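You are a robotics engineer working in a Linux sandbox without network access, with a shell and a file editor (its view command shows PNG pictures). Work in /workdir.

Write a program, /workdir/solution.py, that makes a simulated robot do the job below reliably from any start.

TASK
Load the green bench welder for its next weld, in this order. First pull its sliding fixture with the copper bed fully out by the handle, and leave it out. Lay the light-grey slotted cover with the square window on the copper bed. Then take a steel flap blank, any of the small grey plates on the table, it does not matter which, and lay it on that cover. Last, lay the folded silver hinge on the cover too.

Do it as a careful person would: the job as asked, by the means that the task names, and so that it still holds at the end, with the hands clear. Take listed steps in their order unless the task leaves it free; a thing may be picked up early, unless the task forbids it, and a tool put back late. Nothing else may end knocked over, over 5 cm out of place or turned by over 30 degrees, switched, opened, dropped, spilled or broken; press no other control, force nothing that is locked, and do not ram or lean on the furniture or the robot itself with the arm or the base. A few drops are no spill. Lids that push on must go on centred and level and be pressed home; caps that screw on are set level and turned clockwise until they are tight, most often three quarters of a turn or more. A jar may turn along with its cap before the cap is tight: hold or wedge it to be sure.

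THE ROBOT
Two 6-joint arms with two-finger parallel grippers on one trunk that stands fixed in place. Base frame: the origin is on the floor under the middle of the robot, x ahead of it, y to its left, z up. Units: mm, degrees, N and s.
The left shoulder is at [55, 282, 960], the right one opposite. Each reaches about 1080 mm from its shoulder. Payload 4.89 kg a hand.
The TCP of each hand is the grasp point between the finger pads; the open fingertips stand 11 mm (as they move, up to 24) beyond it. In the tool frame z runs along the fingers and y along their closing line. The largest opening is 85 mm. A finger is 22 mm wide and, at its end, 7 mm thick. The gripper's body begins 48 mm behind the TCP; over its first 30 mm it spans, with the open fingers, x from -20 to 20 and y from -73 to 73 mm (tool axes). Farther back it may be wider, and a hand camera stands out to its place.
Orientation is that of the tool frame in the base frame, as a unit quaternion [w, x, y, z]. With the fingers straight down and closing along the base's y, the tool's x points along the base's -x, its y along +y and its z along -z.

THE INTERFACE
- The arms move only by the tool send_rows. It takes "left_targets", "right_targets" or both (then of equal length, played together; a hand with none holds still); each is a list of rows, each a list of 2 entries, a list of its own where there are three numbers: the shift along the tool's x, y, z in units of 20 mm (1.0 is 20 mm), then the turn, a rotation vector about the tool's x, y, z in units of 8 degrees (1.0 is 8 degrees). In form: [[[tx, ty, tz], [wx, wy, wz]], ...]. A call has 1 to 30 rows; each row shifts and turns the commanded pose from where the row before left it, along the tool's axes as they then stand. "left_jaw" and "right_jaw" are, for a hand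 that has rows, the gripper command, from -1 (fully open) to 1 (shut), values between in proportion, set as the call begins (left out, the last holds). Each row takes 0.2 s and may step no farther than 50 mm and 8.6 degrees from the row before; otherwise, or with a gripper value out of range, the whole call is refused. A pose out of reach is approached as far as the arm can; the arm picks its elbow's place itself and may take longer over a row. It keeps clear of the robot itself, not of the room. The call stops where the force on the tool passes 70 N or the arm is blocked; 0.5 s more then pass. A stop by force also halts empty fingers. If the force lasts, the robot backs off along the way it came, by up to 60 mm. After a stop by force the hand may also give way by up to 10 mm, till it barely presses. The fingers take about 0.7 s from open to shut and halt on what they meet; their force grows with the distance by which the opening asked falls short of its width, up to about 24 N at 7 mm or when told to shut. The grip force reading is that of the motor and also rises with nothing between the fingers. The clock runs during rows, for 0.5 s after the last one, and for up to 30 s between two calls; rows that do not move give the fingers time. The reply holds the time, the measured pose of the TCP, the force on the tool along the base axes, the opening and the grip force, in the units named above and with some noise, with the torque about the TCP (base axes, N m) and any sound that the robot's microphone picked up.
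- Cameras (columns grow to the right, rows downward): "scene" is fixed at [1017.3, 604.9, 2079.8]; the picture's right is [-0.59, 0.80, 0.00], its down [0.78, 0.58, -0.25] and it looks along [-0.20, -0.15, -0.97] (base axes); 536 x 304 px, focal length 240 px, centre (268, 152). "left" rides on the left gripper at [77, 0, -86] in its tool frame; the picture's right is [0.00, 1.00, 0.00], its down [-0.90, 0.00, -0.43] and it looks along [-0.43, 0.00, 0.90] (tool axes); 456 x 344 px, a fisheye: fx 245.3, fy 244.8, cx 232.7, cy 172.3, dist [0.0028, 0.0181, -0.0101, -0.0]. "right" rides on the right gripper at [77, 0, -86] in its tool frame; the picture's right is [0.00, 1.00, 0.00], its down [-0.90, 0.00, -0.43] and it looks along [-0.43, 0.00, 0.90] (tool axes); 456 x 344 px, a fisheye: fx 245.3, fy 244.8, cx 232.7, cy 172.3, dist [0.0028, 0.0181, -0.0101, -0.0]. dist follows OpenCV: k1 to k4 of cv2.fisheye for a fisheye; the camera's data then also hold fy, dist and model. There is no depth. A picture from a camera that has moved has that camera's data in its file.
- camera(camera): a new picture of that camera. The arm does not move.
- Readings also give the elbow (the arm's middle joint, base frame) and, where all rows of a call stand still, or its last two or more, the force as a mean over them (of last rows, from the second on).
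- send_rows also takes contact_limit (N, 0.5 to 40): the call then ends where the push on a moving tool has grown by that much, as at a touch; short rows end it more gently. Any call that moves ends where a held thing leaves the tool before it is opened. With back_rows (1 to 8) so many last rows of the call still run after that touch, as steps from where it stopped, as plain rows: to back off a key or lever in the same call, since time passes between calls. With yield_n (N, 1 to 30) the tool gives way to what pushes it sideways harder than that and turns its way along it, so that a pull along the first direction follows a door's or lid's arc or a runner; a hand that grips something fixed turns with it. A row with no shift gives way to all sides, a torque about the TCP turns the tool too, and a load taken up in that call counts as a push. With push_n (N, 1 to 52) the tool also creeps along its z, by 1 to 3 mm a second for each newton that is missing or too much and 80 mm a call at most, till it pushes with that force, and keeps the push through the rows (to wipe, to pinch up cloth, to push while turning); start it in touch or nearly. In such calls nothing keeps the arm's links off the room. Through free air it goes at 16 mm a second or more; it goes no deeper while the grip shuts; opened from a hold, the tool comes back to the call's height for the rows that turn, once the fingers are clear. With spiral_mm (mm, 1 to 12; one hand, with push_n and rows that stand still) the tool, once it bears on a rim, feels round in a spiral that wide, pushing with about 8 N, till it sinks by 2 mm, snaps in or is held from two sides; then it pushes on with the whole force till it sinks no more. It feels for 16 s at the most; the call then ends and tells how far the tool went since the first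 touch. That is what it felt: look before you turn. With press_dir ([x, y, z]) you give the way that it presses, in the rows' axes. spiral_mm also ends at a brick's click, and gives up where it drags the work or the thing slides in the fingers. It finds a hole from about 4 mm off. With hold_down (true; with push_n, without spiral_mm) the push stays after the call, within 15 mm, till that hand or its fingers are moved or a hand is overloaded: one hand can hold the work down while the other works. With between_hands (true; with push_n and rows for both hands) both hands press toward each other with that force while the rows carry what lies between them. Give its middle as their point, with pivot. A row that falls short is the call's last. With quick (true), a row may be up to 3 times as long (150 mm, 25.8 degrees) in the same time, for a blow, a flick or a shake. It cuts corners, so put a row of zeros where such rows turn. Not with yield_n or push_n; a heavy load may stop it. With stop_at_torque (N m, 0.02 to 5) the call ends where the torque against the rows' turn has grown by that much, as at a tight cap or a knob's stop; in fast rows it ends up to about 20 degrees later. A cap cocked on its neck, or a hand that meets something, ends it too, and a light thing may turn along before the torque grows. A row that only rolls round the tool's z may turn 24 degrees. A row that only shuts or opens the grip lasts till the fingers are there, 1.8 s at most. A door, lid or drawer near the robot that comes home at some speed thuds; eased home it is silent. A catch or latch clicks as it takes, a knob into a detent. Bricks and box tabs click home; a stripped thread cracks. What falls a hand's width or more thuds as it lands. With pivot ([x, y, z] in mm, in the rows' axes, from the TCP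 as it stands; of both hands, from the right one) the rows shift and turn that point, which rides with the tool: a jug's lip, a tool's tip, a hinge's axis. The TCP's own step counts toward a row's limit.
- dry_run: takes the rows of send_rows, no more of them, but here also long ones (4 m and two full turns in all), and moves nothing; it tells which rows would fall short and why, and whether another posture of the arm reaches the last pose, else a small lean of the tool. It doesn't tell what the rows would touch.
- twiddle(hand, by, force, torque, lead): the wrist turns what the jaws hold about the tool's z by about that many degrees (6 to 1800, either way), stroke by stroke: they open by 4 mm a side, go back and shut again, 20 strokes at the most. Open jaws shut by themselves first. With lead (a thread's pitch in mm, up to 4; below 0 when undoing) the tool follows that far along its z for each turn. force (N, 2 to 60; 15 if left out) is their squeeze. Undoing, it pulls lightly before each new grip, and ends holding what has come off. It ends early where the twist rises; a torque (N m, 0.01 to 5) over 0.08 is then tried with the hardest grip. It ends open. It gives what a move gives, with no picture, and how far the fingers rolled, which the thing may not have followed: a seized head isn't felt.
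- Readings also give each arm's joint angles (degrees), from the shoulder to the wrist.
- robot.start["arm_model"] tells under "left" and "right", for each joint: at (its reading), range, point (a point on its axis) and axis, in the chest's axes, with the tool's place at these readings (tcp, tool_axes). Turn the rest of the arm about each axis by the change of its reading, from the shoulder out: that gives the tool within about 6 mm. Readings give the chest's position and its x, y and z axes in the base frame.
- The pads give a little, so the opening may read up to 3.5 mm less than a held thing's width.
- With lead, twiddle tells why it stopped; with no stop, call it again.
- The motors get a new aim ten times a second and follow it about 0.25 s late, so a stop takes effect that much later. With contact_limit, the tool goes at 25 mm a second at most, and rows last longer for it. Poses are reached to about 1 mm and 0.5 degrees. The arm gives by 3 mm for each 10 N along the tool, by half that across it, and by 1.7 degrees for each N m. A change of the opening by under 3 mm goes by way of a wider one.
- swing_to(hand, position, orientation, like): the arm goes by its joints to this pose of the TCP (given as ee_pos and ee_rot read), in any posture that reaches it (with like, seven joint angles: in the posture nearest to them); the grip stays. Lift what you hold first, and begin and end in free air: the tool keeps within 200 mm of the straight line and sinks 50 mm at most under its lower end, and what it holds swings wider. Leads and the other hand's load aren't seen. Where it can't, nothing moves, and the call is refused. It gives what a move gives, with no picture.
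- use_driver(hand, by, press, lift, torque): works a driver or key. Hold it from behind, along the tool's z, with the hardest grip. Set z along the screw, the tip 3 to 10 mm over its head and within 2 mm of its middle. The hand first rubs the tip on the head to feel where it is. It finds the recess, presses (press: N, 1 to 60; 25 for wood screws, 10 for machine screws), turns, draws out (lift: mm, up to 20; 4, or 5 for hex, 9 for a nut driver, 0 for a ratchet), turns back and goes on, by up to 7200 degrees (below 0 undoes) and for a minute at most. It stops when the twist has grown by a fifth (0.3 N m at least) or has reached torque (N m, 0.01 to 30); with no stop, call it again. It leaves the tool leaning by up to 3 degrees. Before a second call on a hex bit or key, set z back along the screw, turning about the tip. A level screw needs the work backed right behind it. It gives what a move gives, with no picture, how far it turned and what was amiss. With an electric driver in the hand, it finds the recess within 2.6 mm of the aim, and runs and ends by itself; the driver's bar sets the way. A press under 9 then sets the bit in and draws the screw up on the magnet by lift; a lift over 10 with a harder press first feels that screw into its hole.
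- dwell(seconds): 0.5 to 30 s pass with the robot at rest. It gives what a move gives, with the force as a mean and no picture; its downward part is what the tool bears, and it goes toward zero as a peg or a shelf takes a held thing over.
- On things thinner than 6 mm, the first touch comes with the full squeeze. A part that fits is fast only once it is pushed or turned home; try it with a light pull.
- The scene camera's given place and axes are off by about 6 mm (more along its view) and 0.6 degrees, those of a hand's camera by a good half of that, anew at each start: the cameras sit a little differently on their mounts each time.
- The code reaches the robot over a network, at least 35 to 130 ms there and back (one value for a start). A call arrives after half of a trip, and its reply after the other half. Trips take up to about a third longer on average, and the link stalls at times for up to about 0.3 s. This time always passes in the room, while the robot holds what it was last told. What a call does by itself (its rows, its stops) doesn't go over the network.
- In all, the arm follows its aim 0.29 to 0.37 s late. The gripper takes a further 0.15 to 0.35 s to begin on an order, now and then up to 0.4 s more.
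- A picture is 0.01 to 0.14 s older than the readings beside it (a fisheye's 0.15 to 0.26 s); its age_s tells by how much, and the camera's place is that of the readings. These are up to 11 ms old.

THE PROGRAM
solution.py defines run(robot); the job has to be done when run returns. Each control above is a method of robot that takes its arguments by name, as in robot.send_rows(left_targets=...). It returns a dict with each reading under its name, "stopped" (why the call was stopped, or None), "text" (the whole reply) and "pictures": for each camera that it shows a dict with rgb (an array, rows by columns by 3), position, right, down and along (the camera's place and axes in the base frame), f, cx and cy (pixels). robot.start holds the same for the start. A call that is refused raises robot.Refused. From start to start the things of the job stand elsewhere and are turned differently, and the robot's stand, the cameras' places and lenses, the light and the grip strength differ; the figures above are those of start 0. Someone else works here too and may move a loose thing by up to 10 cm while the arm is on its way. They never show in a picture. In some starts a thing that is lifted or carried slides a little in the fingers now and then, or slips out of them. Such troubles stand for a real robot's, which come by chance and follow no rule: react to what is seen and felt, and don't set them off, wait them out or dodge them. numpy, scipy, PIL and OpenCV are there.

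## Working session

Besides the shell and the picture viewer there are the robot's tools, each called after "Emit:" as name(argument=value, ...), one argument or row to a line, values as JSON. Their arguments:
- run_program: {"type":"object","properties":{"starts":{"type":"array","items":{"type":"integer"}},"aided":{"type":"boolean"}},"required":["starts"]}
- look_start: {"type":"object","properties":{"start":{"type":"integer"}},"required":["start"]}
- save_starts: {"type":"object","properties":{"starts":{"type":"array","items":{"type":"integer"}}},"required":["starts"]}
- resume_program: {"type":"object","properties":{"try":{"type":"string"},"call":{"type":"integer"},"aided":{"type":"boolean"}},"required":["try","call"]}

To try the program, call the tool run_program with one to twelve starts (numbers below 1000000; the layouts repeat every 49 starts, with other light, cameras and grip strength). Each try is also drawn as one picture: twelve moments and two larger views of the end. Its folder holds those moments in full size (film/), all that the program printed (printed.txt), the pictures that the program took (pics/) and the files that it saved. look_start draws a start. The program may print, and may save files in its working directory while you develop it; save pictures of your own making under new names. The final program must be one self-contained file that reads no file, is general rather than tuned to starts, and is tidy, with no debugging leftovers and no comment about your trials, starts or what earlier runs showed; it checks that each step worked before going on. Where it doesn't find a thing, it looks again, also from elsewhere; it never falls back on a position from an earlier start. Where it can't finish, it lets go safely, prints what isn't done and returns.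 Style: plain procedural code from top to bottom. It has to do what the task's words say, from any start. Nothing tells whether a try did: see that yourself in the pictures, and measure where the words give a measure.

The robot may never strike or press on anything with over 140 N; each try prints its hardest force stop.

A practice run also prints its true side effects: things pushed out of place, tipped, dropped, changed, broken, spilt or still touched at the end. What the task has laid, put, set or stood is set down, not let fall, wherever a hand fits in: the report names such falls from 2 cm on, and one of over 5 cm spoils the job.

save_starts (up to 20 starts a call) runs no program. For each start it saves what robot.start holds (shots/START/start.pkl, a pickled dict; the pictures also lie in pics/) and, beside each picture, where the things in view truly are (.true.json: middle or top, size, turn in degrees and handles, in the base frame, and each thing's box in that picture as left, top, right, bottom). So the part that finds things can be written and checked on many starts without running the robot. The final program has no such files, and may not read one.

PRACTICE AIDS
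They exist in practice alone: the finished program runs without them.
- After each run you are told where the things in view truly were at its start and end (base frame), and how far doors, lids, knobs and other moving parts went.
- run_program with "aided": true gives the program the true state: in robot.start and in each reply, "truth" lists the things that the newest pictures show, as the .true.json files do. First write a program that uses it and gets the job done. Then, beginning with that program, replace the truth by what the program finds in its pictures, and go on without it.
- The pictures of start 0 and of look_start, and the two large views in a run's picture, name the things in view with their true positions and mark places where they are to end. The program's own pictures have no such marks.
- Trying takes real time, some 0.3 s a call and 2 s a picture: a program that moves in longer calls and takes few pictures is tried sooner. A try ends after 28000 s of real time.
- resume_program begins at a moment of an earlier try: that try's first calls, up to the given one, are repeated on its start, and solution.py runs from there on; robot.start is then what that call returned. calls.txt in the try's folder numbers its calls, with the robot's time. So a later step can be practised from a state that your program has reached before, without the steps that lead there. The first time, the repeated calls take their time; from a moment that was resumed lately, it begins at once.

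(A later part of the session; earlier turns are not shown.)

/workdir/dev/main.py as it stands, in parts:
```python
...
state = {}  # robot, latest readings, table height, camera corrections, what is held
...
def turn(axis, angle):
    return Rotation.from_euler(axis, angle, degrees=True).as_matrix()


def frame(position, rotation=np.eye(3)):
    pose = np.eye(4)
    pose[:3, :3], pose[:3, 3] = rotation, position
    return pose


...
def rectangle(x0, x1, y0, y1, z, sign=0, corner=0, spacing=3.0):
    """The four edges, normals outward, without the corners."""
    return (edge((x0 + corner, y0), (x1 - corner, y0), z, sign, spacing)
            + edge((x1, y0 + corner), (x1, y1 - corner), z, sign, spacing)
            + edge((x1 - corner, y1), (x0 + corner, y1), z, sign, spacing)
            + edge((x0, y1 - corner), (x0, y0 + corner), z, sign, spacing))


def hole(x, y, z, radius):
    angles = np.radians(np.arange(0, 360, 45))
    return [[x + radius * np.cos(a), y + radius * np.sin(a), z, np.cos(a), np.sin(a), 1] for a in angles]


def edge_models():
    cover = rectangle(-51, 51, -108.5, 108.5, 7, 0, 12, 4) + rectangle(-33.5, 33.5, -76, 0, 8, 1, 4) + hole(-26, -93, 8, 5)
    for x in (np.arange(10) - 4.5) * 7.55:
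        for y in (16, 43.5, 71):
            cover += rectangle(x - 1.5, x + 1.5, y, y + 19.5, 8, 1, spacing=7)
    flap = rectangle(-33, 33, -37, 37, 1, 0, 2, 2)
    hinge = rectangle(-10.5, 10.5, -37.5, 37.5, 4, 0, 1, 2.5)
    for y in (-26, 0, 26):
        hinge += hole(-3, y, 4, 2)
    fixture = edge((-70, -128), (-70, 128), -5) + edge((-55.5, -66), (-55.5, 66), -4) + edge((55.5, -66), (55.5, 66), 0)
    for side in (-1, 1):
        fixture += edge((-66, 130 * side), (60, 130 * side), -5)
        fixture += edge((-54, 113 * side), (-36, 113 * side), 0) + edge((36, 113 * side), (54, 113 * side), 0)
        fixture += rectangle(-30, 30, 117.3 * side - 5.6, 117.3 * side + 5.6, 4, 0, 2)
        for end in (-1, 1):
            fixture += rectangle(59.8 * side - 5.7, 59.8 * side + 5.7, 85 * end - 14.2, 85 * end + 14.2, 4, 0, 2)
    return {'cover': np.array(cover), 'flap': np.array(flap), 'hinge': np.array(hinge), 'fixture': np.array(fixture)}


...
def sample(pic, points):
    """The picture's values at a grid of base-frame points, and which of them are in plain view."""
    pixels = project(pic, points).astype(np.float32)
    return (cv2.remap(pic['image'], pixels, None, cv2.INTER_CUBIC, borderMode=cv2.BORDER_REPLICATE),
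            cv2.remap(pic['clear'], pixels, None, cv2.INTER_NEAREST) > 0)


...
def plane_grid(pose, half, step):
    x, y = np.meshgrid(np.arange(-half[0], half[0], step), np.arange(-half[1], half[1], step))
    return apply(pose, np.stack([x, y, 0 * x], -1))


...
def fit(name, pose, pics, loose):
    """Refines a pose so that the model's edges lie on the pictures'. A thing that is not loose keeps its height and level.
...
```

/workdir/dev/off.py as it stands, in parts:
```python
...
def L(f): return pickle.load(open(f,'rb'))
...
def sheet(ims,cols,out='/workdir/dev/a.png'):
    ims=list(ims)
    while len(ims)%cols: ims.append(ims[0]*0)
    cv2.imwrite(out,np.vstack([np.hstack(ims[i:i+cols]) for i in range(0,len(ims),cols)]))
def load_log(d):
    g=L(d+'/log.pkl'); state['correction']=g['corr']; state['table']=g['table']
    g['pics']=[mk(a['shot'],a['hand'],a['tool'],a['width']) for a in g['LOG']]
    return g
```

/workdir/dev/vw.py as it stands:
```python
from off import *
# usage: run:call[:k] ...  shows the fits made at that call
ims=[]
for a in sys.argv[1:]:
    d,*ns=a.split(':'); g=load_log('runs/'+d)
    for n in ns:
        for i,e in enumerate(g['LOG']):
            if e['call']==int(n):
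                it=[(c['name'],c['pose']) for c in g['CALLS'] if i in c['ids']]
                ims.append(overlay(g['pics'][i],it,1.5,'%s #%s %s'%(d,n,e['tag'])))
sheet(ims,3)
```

```bash
cd /workdir && ls runs/011_start3 && cat runs/011_start3/trace.txt | cut -c1-220 | sed -n 1,140p; cat dev/t13.py dev/t15.py dev/t16.py
```

```text
calls.txt
film
film.png
log.pkl
pics
printed.txt
solution.py
trace.txt
> calibrate:left #0 t=0
  mount left True [2.44 2.22 3.13] [ 0.03 -0.12 -0.02] 748.73 cpu 1.2
> calibrate:right #15 t=22
  mount right True [ 0.43 -1.88  4.38] [-0.07  0.2   0.17] 751.39 cpu 1.9
> survey: #30 t=46
  fit fixture #48 [1103.97  -41.78  787.39] yaw -0.14 tilt [0. 0.] share 0.81 score 0.64 TRUE [1110.0, -40.0, 786.0] -90.0 
  fit cover #48 [795.6  134.34 751.39] yaw 84.00 tilt [ 0. -0.] share 0.92 score 0.70 TRUE [796.0, 135.0, 754.0] 84.0 0
  fit flap #48 [ 769.15 -220.87  751.39] yaw -0.13 tilt [0. 0.] share 0.93 score 0.78 TRUE [770.0, -220.0, 751.0] 0.0 0
  fit hinge #48 [ 681.07 -102.12  751.39] yaw 161.26 tilt [-0. -0.] share 0.99 score 0.79 TRUE [681.0, -102.0, 753.0] 161.0 0
> pull_fixture: #48 t=76
> view_fixture: #48 t=76
  fit fixture #52 [1108.22  -40.64  787.21] yaw -0.09 tilt [ 0.4  -0.29] share 0.96 score 0.85 TRUE [1110.0, -40.0, 786.0] -90.0 
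   #59 right stop: None p [990.6, -40.8, 789.7] F [2.0, -0.4, 3.2] w 10.0 g 31.2
   #61 right stop: TOUCH p [886.6, -41.0, 790.0] F [-0.8, -0.4, -3.5] w 10.0 g 31.0
   #62 right stop: None p [886.3, -40.6, 791.3] F [0.7, -0.5, 1.1] w 28.5 g 0.1
> view_fixture: #63 t=116
  fit fixture #67 [1003.86  -40.66  787.25] yaw -0.08 tilt [ 0.2  -0.14] share 0.92 score 0.80 TRUE [1005.0, -40.0, 786.0] -90.0 
> load:cover #67 t=123
  plan cover ['right'] ('right', 'grip', array([43.  , -7.48, 26.36]), array([ 0.  , -0.5 , -0.87]), 'goal', '[1003.47  -40.66  793.65] yaw 179.92 tilt [-7. -0.]')
> take:right,cover #67 t=123
  fit cover #69 [795.97 134.39 751.39] yaw 83.90 tilt [ 0. -0.] share 0.91 score 0.72 TRUE [796.0, 135.0, 754.0] 84.0 0
  fit cover #71 [795.99 134.78 751.39] yaw 83.91 tilt [-0. -0.] share 0.85 score 0.76 TRUE [796.0, 135.0, 754.0] 84.0 0
   #76 right stop: TOUCH p [807.6, 177.6, 775.2] F [-0.2, 0.5, 0.8] w 36.5 g 0.6
   #78 right stop: None p [807.7, 177.6, 777.4] F [0.6, 0.4, -0.9] w 18.2 g 30.2
  fit cover #80 [795.59 135.1  768.44] yaw 84.02 tilt [ 0.61 -0.26] share 0.91 score 0.58 TRUE [797.0, 134.0, 770.0] 84.0 0
> carry:right,cover #80 t=141
> lay:right,cover #82 t=149
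  fit cover #87 [1003.55  -40.24  803.41] yaw -179.81 tilt [-6.39 -0.38] share 0.86 score 0.59 TRUE [1005.0, -39.0, 805.0] -180.0 7
   #88 right stop: TOUCH p [958.9, -31.8, 814.6] F [-0.7, -0.2, -1.2] w 18.2 g 30.8
   #89 right stop: None p [958.9, -31.8, 814.7] F [0.0, -1.0, -0.1] w 38.0 g 0.0
> view_fixture: #90 t=158
  fit cover #94 [1003.63  -39.05  787.87] yaw -179.64 tilt [-0.51 -0.04] share 0.97 score 0.90 TRUE [1005.0, -39.0, 790.0] -180.0 0
cover True
> load:flap #94 t=166
  plan flap ['right'] ('right', 'grip', array([ 1.93,  0.  , 18.66]), array([ 0.5 ,  0.  , -0.87]), 'goal', '[1016.84  -82.98  795.96] yaw 0.36 tilt [0.51 0.04]')
> take:right,flap #94 t=166
  fit flap #96 [ 769.02 -220.42  751.39] yaw 0.14 tilt [0. 0.] share 0.98 score 0.80 TRUE [770.0, -220.0, 751.0] 0.0 0
  fit flap #98 [ 768.52 -220.49  751.39] yaw -0.23 tilt [ 0. -0.] share 0.98 score 0.78 TRUE [770.0, -220.0, 751.0] 0.0 0
   #103 right stop: TOUCH p [770.1, -220.8, 766.6] F [0.7, -0.2, 0.9] w 80.6 g 0.4
   #104 right stop: None p [769.9, -220.2, 768.8] F [-0.6, 2.6, 3.5] w 73.3 g 4.3
  fit flap #106 [ 769.62 -221.01  765.07] yaw -0.68 tilt [-0.08 -0.36] share 0.95 score 0.60 TRUE [771.0, -220.0, 764.0] 0.0 0
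> carry:right,flap #106 t=182
> lay:right,flap #107 t=186
  fit flap #112 [1014.77  -83.25  806.63] yaw 0.97 tilt [-0.41  0.39] share 0.85 score 0.53 TRUE [1018.0, -82.0, 805.0] 1.0 0
  fit flap #117 [1015.87  -83.31  807.17] yaw 0.31 tilt [-0.95  0.73] share 0.88 score 0.51 TRUE [1020.0, -82.0, 805.0] 1.0 1
  fit flap #122 [1015.56  -83.24  805.65] yaw 0.38 tilt [-1.03 -0.03] share 0.88 score 0.48 TRUE [1020.0, -82.0, 803.0] 1.0 0
  fit flap #127 [1016.65  -82.73  806.27] yaw 0.52 tilt [-0.69  0.34] share 0.89 score 0.48 TRUE [1021.0, -81.0, 803.0] 1.0 0
   #128 right stop: TOUCH p [1021.1, -81.1, 812.9] F [0.1, -0.4, 0.9] w 73.3 g 4.5
   #129 right stop: None p [1021.1, -81.1, 812.9] F [0.1, 0.0, 0.4] w 83.0 g 0.1
> view_fixture: #130 t=208
  fit flap #134 [1017.47  -81.28  798.07] yaw 1.75 tilt [0.98 3.52] share 0.89 score 0.57 TRUE [1021.0, -81.0, 795.0] 1.0 0
> load:flap #134 t=214
  plan flap ['right'] ('right', 'grip', array([ 1.93,  0.  , 18.66]), array([ 0.5 ,  0.  , -0.87]), 'goal', '[1016.84  -82.98  795.96] yaw 0.36 tilt [0.51 0.04]')
> take:right,flap #134 t=214
  fit flap #136 [1017.39  -82.14  798.01] yaw 1.74 tilt [0.98 3.52] share 0.66 score 0.52 TRUE [1021.0, -81.0, 795.0] 1.0 0
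  fit flap #138 [1013.92  -80.11  798.09] yaw 3.74 tilt [1.1  3.49] share 0.59 score 0.51 TRUE [1021.0, -81.0, 795.0] 1.0 0
   #143 right stop: TOUCH p [1015.4, -81.1, 813.1] F [-0.7, 0.3, 2.1] w 80.6 g 0.1
   #144 right stop: None p [1015.2, -82.2, 814.8] F [-0.8, -1.6, 4.9] w 72.9 g 2.3
  fit flap #146 [1000.91  -87.88  810.15] yaw -3.91 tilt [ 1.27 -1.  ] share 0.45 score 0.26 TRUE [1022.0, -79.0, 795.0] 0.0 0
Trying again: the flap is not in the fingers
   #147 right stop: TOUCH p [1015.5, -80.1, 815.3] F [-0.1, -0.4, 0.9] w 72.6 g 0.0
   #148 right stop: None p [1015.5, -80.2, 815.3] F [0.6, -0.5, -0.3] w 82.4 g 0.0
> seek:flap #149 t=236
  fit flap #151 [929.37 -53.93 751.39] yaw 0.37 tilt [0. 0.] share 0.87 score 0.61 TRUE [1022.0, -78.0, 795.0] 0.0 0
> load:flap #151 t=238
  plan flap ['right'] None
> set_aside:flap #151 t=238
  plan flap ['right', 'left'] None
Trying again: no hand can get at the flap
> load:flap #151 t=238
  plan flap ['right'] None
> set_aside:flap #151 t=238
  plan flap ['right', 'left'] None
Trying again: no hand can get at the flap
> load:flap #151 t=238
  plan flap ['right'] None
> set_aside:flap #151 t=238
  plan flap ['right', 'left'] None
Trying again: no hand can get at the flap
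> load:flap #151 t=238
  plan flap ['right'] None
> set_aside:flap #151 t=238
  plan flap ['right', 'left'] None
Trying again: no hand can get at the flap
> load:flap #151 t=238
  plan flap ['right'] None
> set_aside:flap #151 t=238
  plan flap ['right', 'left'] None
Trying again: no hand can get at the flap
> load:flap #151 t=238
  plan flap ['right'] None
> set_aside:flap #151 t=238
  plan flap ['right', 'left'] None
Trying again: no hand can get at the flap
flap False
> load:hinge #151 t=238
  plan hinge ['right'] ('right', 'grip', array([-3.75,  0.  , 17.98]), array([-0.42,  0.  , -0.91]), 'goal', '[967.84 -83.29 795.52] yaw -179.64 tilt [-0.51 -0.04]')
> take:right,hinge #151 t=238
  fit hinge #153 [ 681.46 -102.46  751.39] yaw 161.28 tilt [-0. -0.] share 0.84 score 0.78 TRUE [681.0, -102.0, 753.0] 161.0 0
  fit hinge #155 [ 683.05 -103.04  751.39] yaw 161.06 tilt [-0.  0.] share 0.70 score 0.78 TRUE [681.0, -102.0, 753.0] 161.0 0
   #160 right stop: TOUCH p [685.7, -103.1, 765.3] F [0.6, 0.3, 1.9] w 82.5 g 0.6
   #161 right stop: None p [685.5, -103.0, 768.3] F [-1.8, -0.2, 10.1] w 74.6 g 9.3
  fit hinge #163 [ 681.31 -102.63  764.73] yaw 160.16 tilt [1.1  0.65] share 1.00 score 0.52 TRUE [681.0, -102.0, 765.0] 162.0 0
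> carry:right,hinge #163 t=253
> lay:right,hinge #164 t=257
  fit hinge #169 [967.34 -83.86 805.13] yaw 178.31 tilt [0.48 1.53] share 0.97 score 0.63 TRUE [967.0, -84.0, 805.0] -178.0 0
  fit hinge #173 [967.56 -83.17 805.99] yaw 179.79 tilt [0.59 1.79] share 0.94 score 0.58 TRUE [968.0, -83.0, 806.0] -177.0 0
   #174 right stop: TOUCH p [971.5, -83.2, 812.3] F [-0.5, -0.3, 0.5] w 74.6 g 9.1
   #175 right stop: None p [971.5, -83.2, 812.3] F [-0.4, -0.6, -0.1] w 85.2 g 0.0
> view_fixture: #176 t=270
  fit hinge #180 [966.34 -83.81 796.71] yaw -176.31 tilt [-0.86 -0.16] share 0.90 score 0.73 TRUE [967.0, -83.0, 797.0] -177.0 0
hinge True
from off import *
import glob
out={}
for d in sorted(glob.glob('runs/011_*')):
    g=load_log(d); o=d[9:]
    for use in (0,1):
      for h in SIDE:
        state['correction'][h]=np.eye(4); state['table']=750
        pics=[p for e,p in zip(g['LOG'][:22],g['pics']) if e['hand']==h and (e['tag'].startswith('calib') or use)]
        ok=solve_mount(h,pics,(750,230*SIDE[h]))
        c=state['correction'][h]
        if h=='right':
            k=[c for c in g['CALLS'] if c['name']=='fixture'][2]; t=g['LOG'][k['ids'][0]]['truth']['fixture']['top']
            p,_=fit('fixture',frame(t),[g['pics'][i] for i in k['ids']],True)
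            o+=' R %.2f %s fx %s yaw %.2f |'%(state['table'],rotvec(c),p[:3,3]-t,yaw_of(p))
        else: o+=' L %.2f'%state['table']
    print(o); out[d]=(dict(state['correction']),state['table'])
pickle.dump(out,open('dev/cal011.pkl','wb'))
from t14 import *
import warnings; warnings.simplefilter('ignore')
def tpose(t,name):
    return frame(np.array(t['centre'])-[0,0,SIZE[name][2]/2],turn('z',t['yaw']))
FX=[];R={};ER={}
for d in sorted(cal):
    g=load_log(d); state['correction'],state['table']=cal[d]
    for k in [c for c in g['CALLS'] if c['name']=='fixture'][2:3]:
        t=g['LOG'][k['ids'][0]]['truth']['fixture']['top']
        p,_=fit('fixture',frame(np.add(t,[1,1,0])),[g['pics'][i] for i in k['ids']],True); FX.append(np.r_[p[:3,3]-t,rotvec(p)])
    for k in [c for c in g['CALLS'] if c['name']=='cover'][1:]:
        e=g['LOG'][k['ids'][-1]]; t=e['truth'].get('cover')
        if not t: continue
        kind=k['tag'][-1].split(':')[0]+('-up' if e['tool'][2,2]<-.98 else '-lean')+('-held' if e['width']<25 else '')
        pics=[g['pics'][i] for i in k['ids']]
        p,_=fit('cover',k['pose'],pics,e['width']<25 or len(pics)>1)
        T=tpose(t,'cover'); ER.setdefault(kind,[]).append(np.r_[T[:3,:3].T@(p[:3,3]-T[:3,3]),wrap(yaw_of(p)-t['yaw']),rotvec(inv(T)@p)[:2]])
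        R.setdefault(kind,[]).append(offsets('cover',p,pics[0],3.)[0])
print('fixture',np.mean(FX,0),np.std(FX,0))
for k in ER: print(k.ljust(16),len(ER[k]),np.median(ER[k],0),np.std(ER[k],0))
print(list(R))
for key,idx in sorted(groups('cover').items()):
    if key[0]=='x' and 5<abs(key[1])<28: continue
    o=str(key[:4]).replace('np.float64','').ljust(30)
    for v in R:
        m=np.nanmedian(np.array(R[v])[:,idx],1)*key[3]; o+=' |%5.1f %.1f'%(np.nanmedian(m),np.nanstd(m))
    print(o)
from t14 import *
import warnings; warnings.simplefilter('ignore')
name=sys.argv[1]; rows=[]
for d in sorted(cal):
    g=load_log(d); state['correction'],state['table']=cal[d]
    for e,p in zip(g['LOG'],g['pics']):
        t=e['truth'].get(name)
        if not t or e['width']<30 or t['tilt'] or t['centre'][2] not in(754,790): continue
        if t['centre'][2]==790 and 'flap' in e['truth'] and e['truth']['flap']['centre'][2]>770: continue
        T=frame(np.array(t['centre'])-[0,0,4],turn('z',t['yaw'])); eye=apply(inv(T),camera_pose(p)[:3,3])
        if norm(eye)>260: continue
        r,s=offsets(name,T,p,3.); E=EDGES[name]
        sl=((E[:,:2]-eye[:2])*E[:,3:5]).sum(1)/(eye[2]-E[:,2]); rows.append((r,sl))
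R=np.array([r for r,s in rows]); SL=np.array([s for r,s in rows]); print(len(R))
for key,idx in sorted(groups(name).items()):
    r=R[:,idx].ravel(); s=SL[:,idx].ravel(); ok=~np.isnan(r); o=str(key[:4]).replace('np.float64','').ljust(28)
    for lo,hi in((-2,-.8),(-.8,-.3),(-.3,.3),(.3,.8),(.8,2)):
        m=ok&(s*key[3]>lo)&(s*key[3]<hi); o+=' %5.1f'%(np.median(r[m])*key[3]) if m.sum()>8 else '     .'
    if not(key[0]=='x' and 7<abs(key[1])<24): print(o)
```

View /workdir/runs/011_start3/film.png

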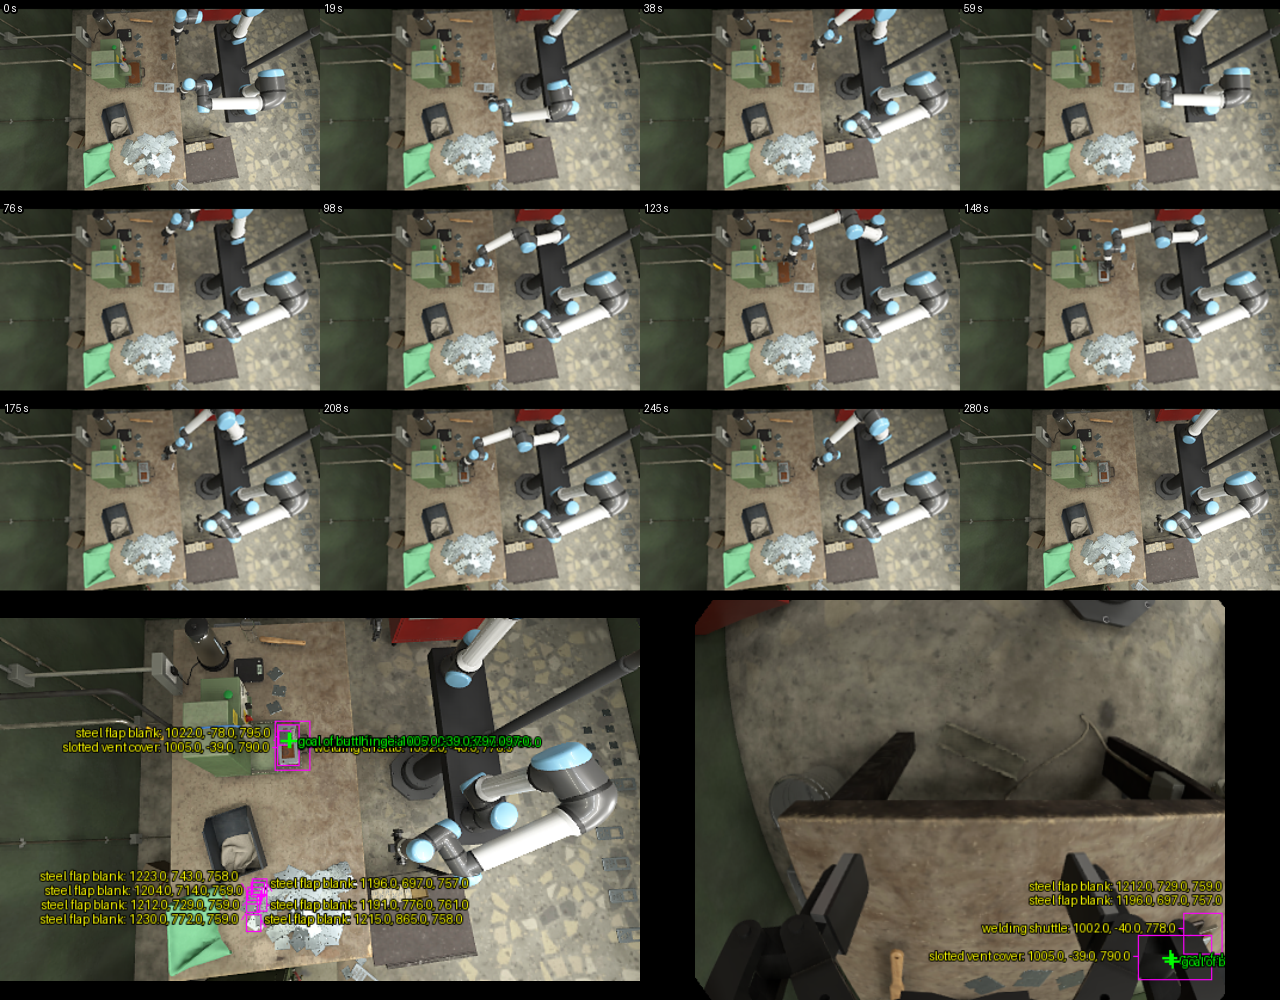

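```bash
cd /workdir && cat dev/t14.py; python3 dev/vw.py 011_start3:106:112:133:134:179:180
```

```text
from off import *
import glob
cal=L('dev/cal011.pkl')
def offsets(name,pose,pic,span=3.5):
    edges=EDGES[name]; points, normals = apply(pose, edges[:, :3]), edges[:, 3:5] @ pose[:3, :2].T
    o=np.arange(-span,span+.01,.25)
    image, clear = sample(pic, points[:, None] + o[:, None] * normals[:, None])
    slope = np.gradient(cv2.GaussianBlur(image, (0, 1), 1.5, sigmaY=0.01), o, axis=1)
    st = np.where(edges[:, 5:] > 0, slope[..., 0], norm(slope, axis=-1))
    k=st.argmax(1); r=o[k]; r[~clear.all(1)|(k==0)|(k==len(o)-1)]=np.nan
    return r,st.max(1)
def groups(name):
    E=EDGES[name]; G={}
    for i,e in enumerate(E):
        ax=0 if abs(e[3])>.99 else 1 if abs(e[4])>.99 else None
        if ax is None: continue
        key=('xy'[ax],round(e[ax],1),e[2],int(np.sign(e[3+ax])), (int(np.sign(e[1-ax])) if name=='fixture' and e[2]==5 and (abs(e[0])>40) else 0))
        G.setdefault(key,[]).append(i)
    return G
if __name__=='__main__':
    R=[[],[]];S=[[],[]]
    for d in sorted(cal):
        g=load_log(d); state['correction'],state['table']=cal[d]
        k=[c for c in g['CALLS'] if c['name']=='fixture'][2]; t=g['LOG'][k['ids'][0]]['truth']['fixture']['top']
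        for v in (0,1):
            r,s=offsets('fixture',frame(t),g['pics'][k['ids'][v]]); R[v].append(r); S[v].append(s)
    import warnings; warnings.simplefilter('ignore')
    for key,idx in sorted(groups('fixture').items()):
        o=str(key).replace('np.float64','').ljust(36)
        for v in (0,1):
            m=np.nanmedian(np.array(R[v])[:,idx],1)*key[3]; o+=' | %5.2f +-%.2f s%.2f'%(np.nanmedian(m),np.nanstd(m),np.median(np.array(S[v])[:,idx]))
        print(o)
    ims=[]
    for v in (0,1): ims.append(overlay(g['pics'][k['ids'][v]],[('fixture',frame(t))],2))
    sheet(ims,2)
```

View /workdir/dev/a.png

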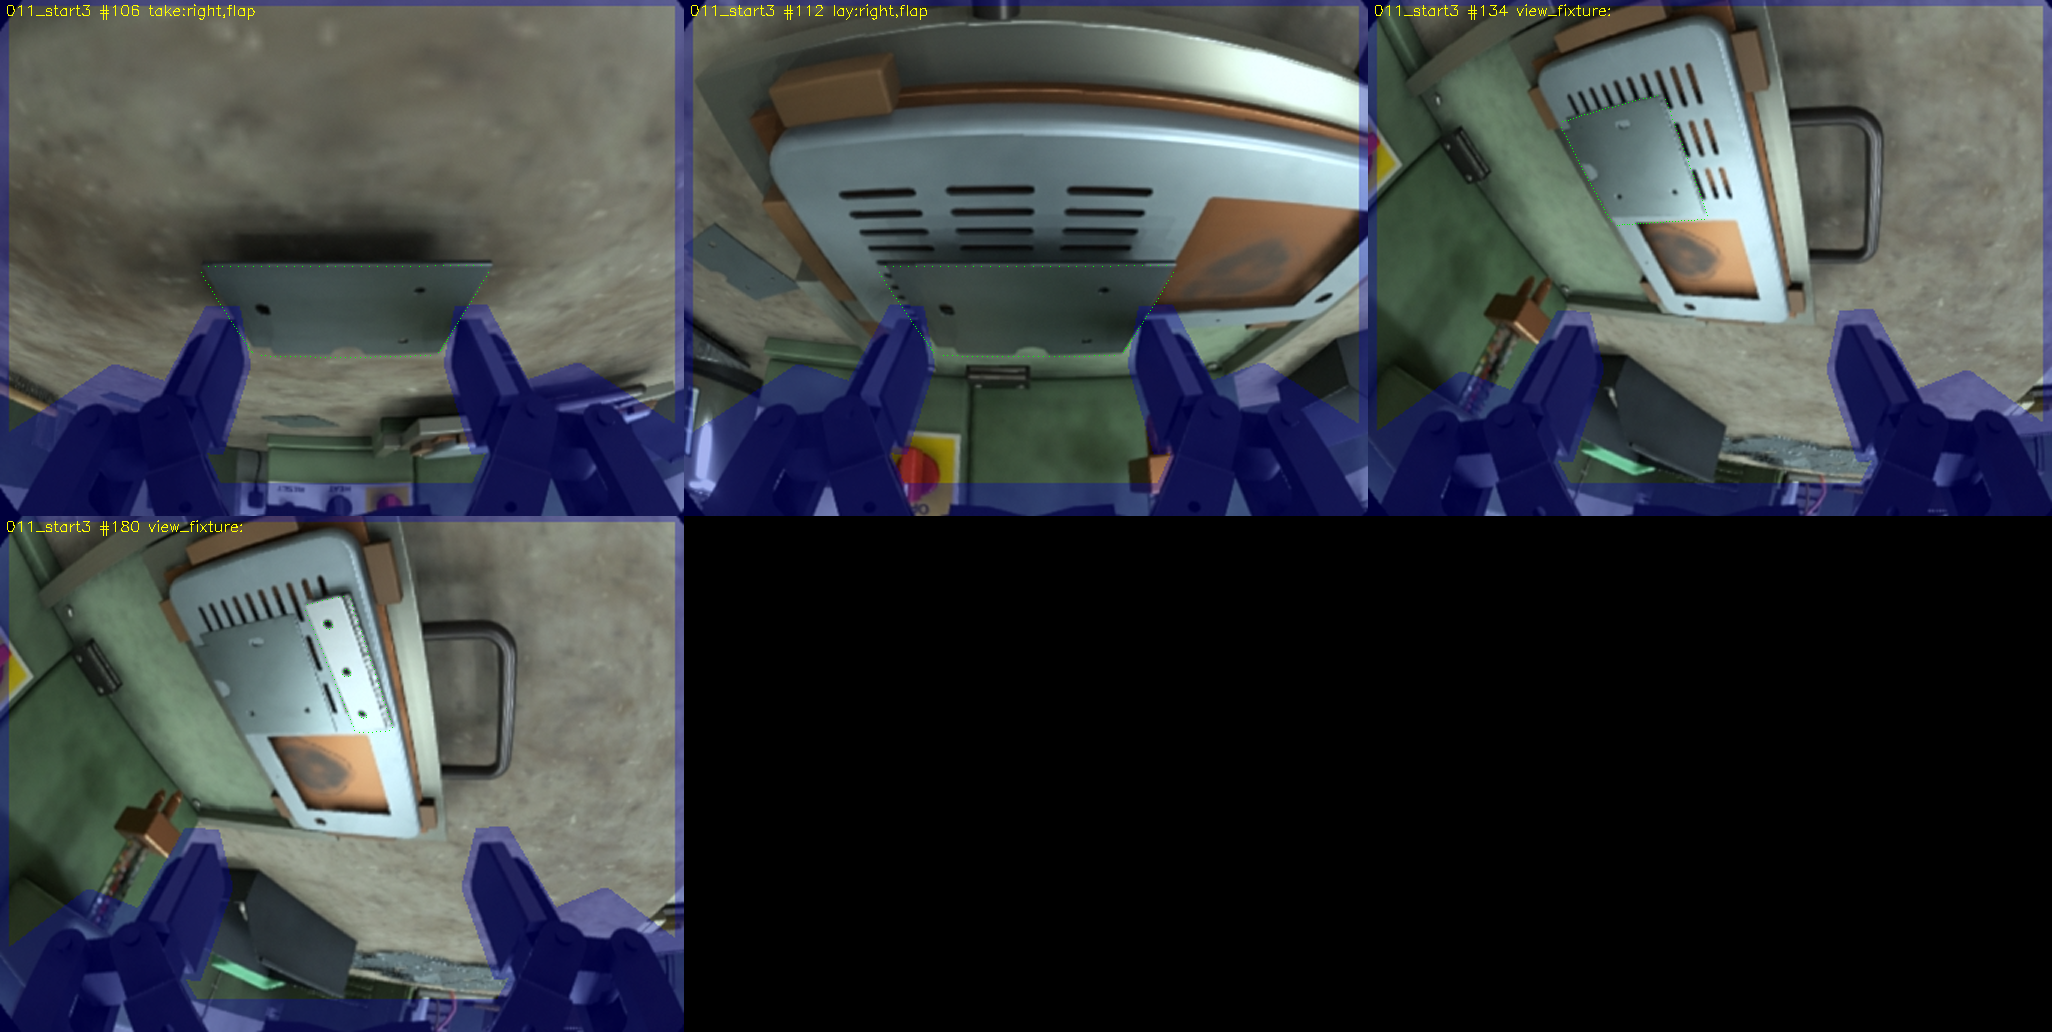

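```bash
cd /workdir && cp dev/main.py dev/main_v1.py && python3 - <<'EOF'
import re
s=open('dev/main.py').read()
s=s.replace("""    cover = rectangle(-51, 51, -108.5, 108.5, 7, 0, 12, 4) + rectangle(-33.5, 33.5, -76, 0, 8, 1, 4) + hole(-26, -93, 8, 5)
    for x in (np.arange(10) - 4.5) * 7.55:
        for y in (16, 43.5, 71):
            cover += rectangle(x - 1.5, x + 1.5, y, y + 19.5, 8, 1, spacing=7)
""","""    cover = rectangle(-51.8, 51.8, -109.5, 109.5, 7, 0, 12, 4) + rectangle(-33.7, 33.7, -78.3, -1.3, 8, 1, 4)
    cover += hole(-26, -93.5, 8, 3.7)
    for x in (np.arange(10) - 4.5) * 7.62:
        for y in (25, 53, 81):
            cover += rectangle(x - 1.1, x + 1.1, y - 9.8, y + 9.8, 8, 1, spacing=7)
""")
open('dev/main.py','w').write(s)
EOF
python3 dev/t13.py; python3 dev/t15.py | head -12; python3 dev/t16.py cover
```

```text
start11 L 749.59 R 750.47 [-0.32  0.61  0.02] fx [-0.15 -0.29  0.68] yaw 0.25 | L 749.65 R 750.50 [-0.34  0.37  0.16] fx [-0.19 -0.48  0.81] yaw 0.02 |
start13 L 749.85 R 749.67 [-0.05  0.26 -0.05] fx [ 0.25  0.06 -0.73] yaw 0.04 | L 749.91 R 749.74 [ 0.03  0.18 -0.01] fx [-0.2  -0.3  -0.13] yaw 0.04 |
start15 L 749.59 R 749.67 [-0.41  0.08 -0.3 ] fx [ 0.14  0.6  -0.94] yaw -0.06 | L 749.89 R 749.66 [-0.37 -0.01 -0.27] fx [-0.3   0.23 -0.5 ] yaw -0.08 |
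start26 L 749.97 R 750.14 [-0.16  0.39  0.07] fx [ 0.25  0.04 -0.05] yaw -0.30 | L 750.03 R 750.21 [-0.1   0.44 -0.1 ] fx [-0.13 -0.17  0.46] yaw -0.10 |
start27 L 749.67 R 750.19 [0.02 0.24 0.12] fx [ 0.18  0.14 -0.09] yaw 0.14 | L 749.73 R 750.23 [-0.    0.07  0.3 ] fx [-0.21 -0.24  0.39] yaw -0.03 |
start3 L 749.21 R 749.87 [-0.04  0.25  0.14] fx [ 0.22  0.35 -0.51] yaw -0.06 | L 749.29 R 749.96 [-0.07  0.25  0.09] fx [-0.23  0.06  0.04] yaw 0.05 |
start5 L 749.49 R 749.80 [-0.17 -0.08 -0.28] fx [ 0.28  0.4  -0.45] yaw 0.13 | L 749.61 R 749.93 [-0.18 -0.09 -0.14] fx [-0.12  0.03  0.1 ] yaw 0.14 |
start6 L 750.02 R 750.05 [0.22 0.28 0.36] fx [ 0.11  0.31 -0.38] yaw -0.09 | L 750.13 R 750.13 [0.25 0.24 0.31] fx [-0.36 -0.09  0.21] yaw -0.00 |
fixture [-0.22 -0.12  0.18 -0.14  0.09  0.  ] [0.07 0.21 0.37 0.06 0.11 0.07]
take-lean        16 [ 0.17  0.76  0.84 -0.19 -0.   -0.  ] [0.31 0.25 0.27 0.27 0.   0.  ]
take-lean-held   8 [ 0.18  0.53  0.82 -0.11 -0.08 -0.17] [0.38 0.44 0.53 0.21 0.13 0.29]
lay-lean-held    16 [ 0.24  0.61  0.65  0.07 -0.18 -0.06] [0.42 0.38 0.54 0.23 1.03 2.71]
load-lean        8 [ 0.55  0.27  0.22  0.38 -0.09  0.  ] [0.34 0.22 0.41 0.25 0.1  0.12]
take-up          10 [ 0.24  0.03  0.77 -0.32 -0.   -0.  ] [0.23 0.36 0.12 0.15 0.   0.  ]
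take-up-held     5 [ 0.04  0.27  0.71 -0.04 -0.09 -0.31] [0.28 0.36 0.09 0.33 0.25 0.27]
lay-up-held      14 [ 0.29 -0.05  0.79 -0.02  0.2  -0.41] [0.31 0.38 0.38 0.25 0.35 0.47]
['take-lean', 'take-lean-held', 'lay-lean-held', 'load-lean', 'take-up', 'take-up-held', 'lay-up-held']
('x', (-51.8), (7.0), -1)      |  0.8 0.4 |  0.0 0.1 | -0.2 0.2 |  0.0 0.7 |  1.0 0.4 |  0.2 0.2 |  0.0 0.1
('x', (-35.4), (8.0), -1)      |  0.5 0.3 |  0.0 0.1 |  0.0 0.1 | -0.4 0.3 |  0.2 0.2 | -0.2 0.1 | -0.2 0.2
('x', (-33.7), (8.0), -1)      |  0.4 0.4 |  0.0 0.1 |  0.0 0.1 |  0.5 0.3 |  0.4 0.4 | -0.2 0.2 | -0.1 0.3
73
('x', (-51.8), (7.0), -1)     -0.0   0.5   0.2  -0.2     .
('x', (-35.4), (8.0), -1)     -0.0   0.2   0.5   0.2     .
('x', (-33.7), (8.0), -1)      0.5  -0.0  -0.2  -0.2     .
('x', (-33.2), (8.0), 1)       0.2   0.2   0.2   0.5     .
('x', (-29.7), (8.0), -1)     -1.0  -1.5     .     .     .
('x', (-27.8), (8.0), -1)     -0.2   0.2   0.2   0.2     .
('x', (-25.6), (8.0), 1)       0.2   0.2   0.2   0.2     .
('x', (-4.9), (8.0), -1)      -0.0  -0.0   0.2   0.2   0.2
('x', (-2.7), (8.0), 1)        0.2   0.2   0.2   0.2   0.2
('x', (2.7), (8.0), -1)       -0.0  -0.0   0.2   0.2   0.2
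('x', (4.9), (8.0), 1)         0.2   0.2   0.2   0.2   0.2
('x', (25.6), (8.0), -1)      -0.0  -0.0  -0.0  -0.0  -0.0
('x', (27.8), (8.0), 1)        0.2   0.2   0.2   0.0   0.4
('x', (33.2), (8.0), -1)       0.2  -0.0  -0.0  -0.0  -0.0
('x', (33.7), (8.0), 1)        0.0   0.0  -0.2  -0.6  -1.0
('x', (35.4), (8.0), 1)        0.0   0.2   0.2   0.0   0.4
('x', (51.8), (7.0), 1)        2.2   0.8   0.0  -0.5   0.2
('y', (-109.5), (7.0), -1)    -0.2  -0.2   0.2   0.8     .
('y', (-97.2), (8.0), -1)      0.2  -0.8     .     .     .
('y', (-89.8), (8.0), 1)      -1.0  -0.4     .     .     .
('y', (-78.3), (8.0), -1)      0.8  -0.0  -0.5  -0.5  -0.6
('y', (-1.3), (8.0), 1)        0.0   0.0   0.0  -0.1  -0.8
('y', (15.2), (8.0), -1)       0.2   0.2  -0.0  -0.0   0.2
('y', (34.8), (8.0), 1)        0.2   0.2   0.0  -0.2  -0.2
('y', (43.2), (8.0), -1)      -0.2   0.2  -0.0  -0.0  -0.0
('y', (62.8), (8.0), 1)          .   0.2   0.0   0.0  -0.2
('y', (71.2), (8.0), -1)         .   0.2  -0.0  -0.0   0.2
('y', (90.8), (8.0), 1)          .     .   0.0   0.0  -0.2
('y', (109.5), (7.0), 1)         .  -1.8   1.2  -0.2  -0.2
```

```bash
cd /workdir && cat > dev/t17.py <<'EOF'
from off import *
cal=L('dev/cal011.pkl'); ims=[]
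for name,zt in (('flap',1),('hinge',4)):
  acc=[]
  for d in sorted(cal):
    g=load_log(d); state['correction'],state['table']=cal[d]
    for k in [c for c in g['CALLS'] if c['name']==name and c['tag'][-1].startswith('take')][:1]:
        e=g['LOG'][k['ids'][0]]; t=e['truth'][name]; p=g['pics'][k['ids'][0]]
        T=frame([*t['centre'][:2],750],turn('z',t['yaw']))
        if name=='flap': T,_=fit(name,T,[p],False)
        im,cl=sample(p,plane_grid(T@frame([0,0,zt]),(45,45),0.25))
        a=np.clip((np.exp(im[...,0])-20)*1.3,0,255).astype(np.uint8); acc.append(a)
  ims+=acc[:3]+[np.mean(acc,0).astype(np.uint8)]
out=[]
for a in ims:
    a=cv2.cvtColor(a,cv2.COLOR_GRAY2BGR)
    for v in range(-40,41,10):
        u=int((v+45)*4); cv2.line(a,(u,0),(u,5),(0,255,0)); cv2.line(a,(0,u),(5,u),(0,255,0))
    out.append(a)
sheet(out,4)
EOF
python3 dev/t17.py
```

```text
(no output)
```

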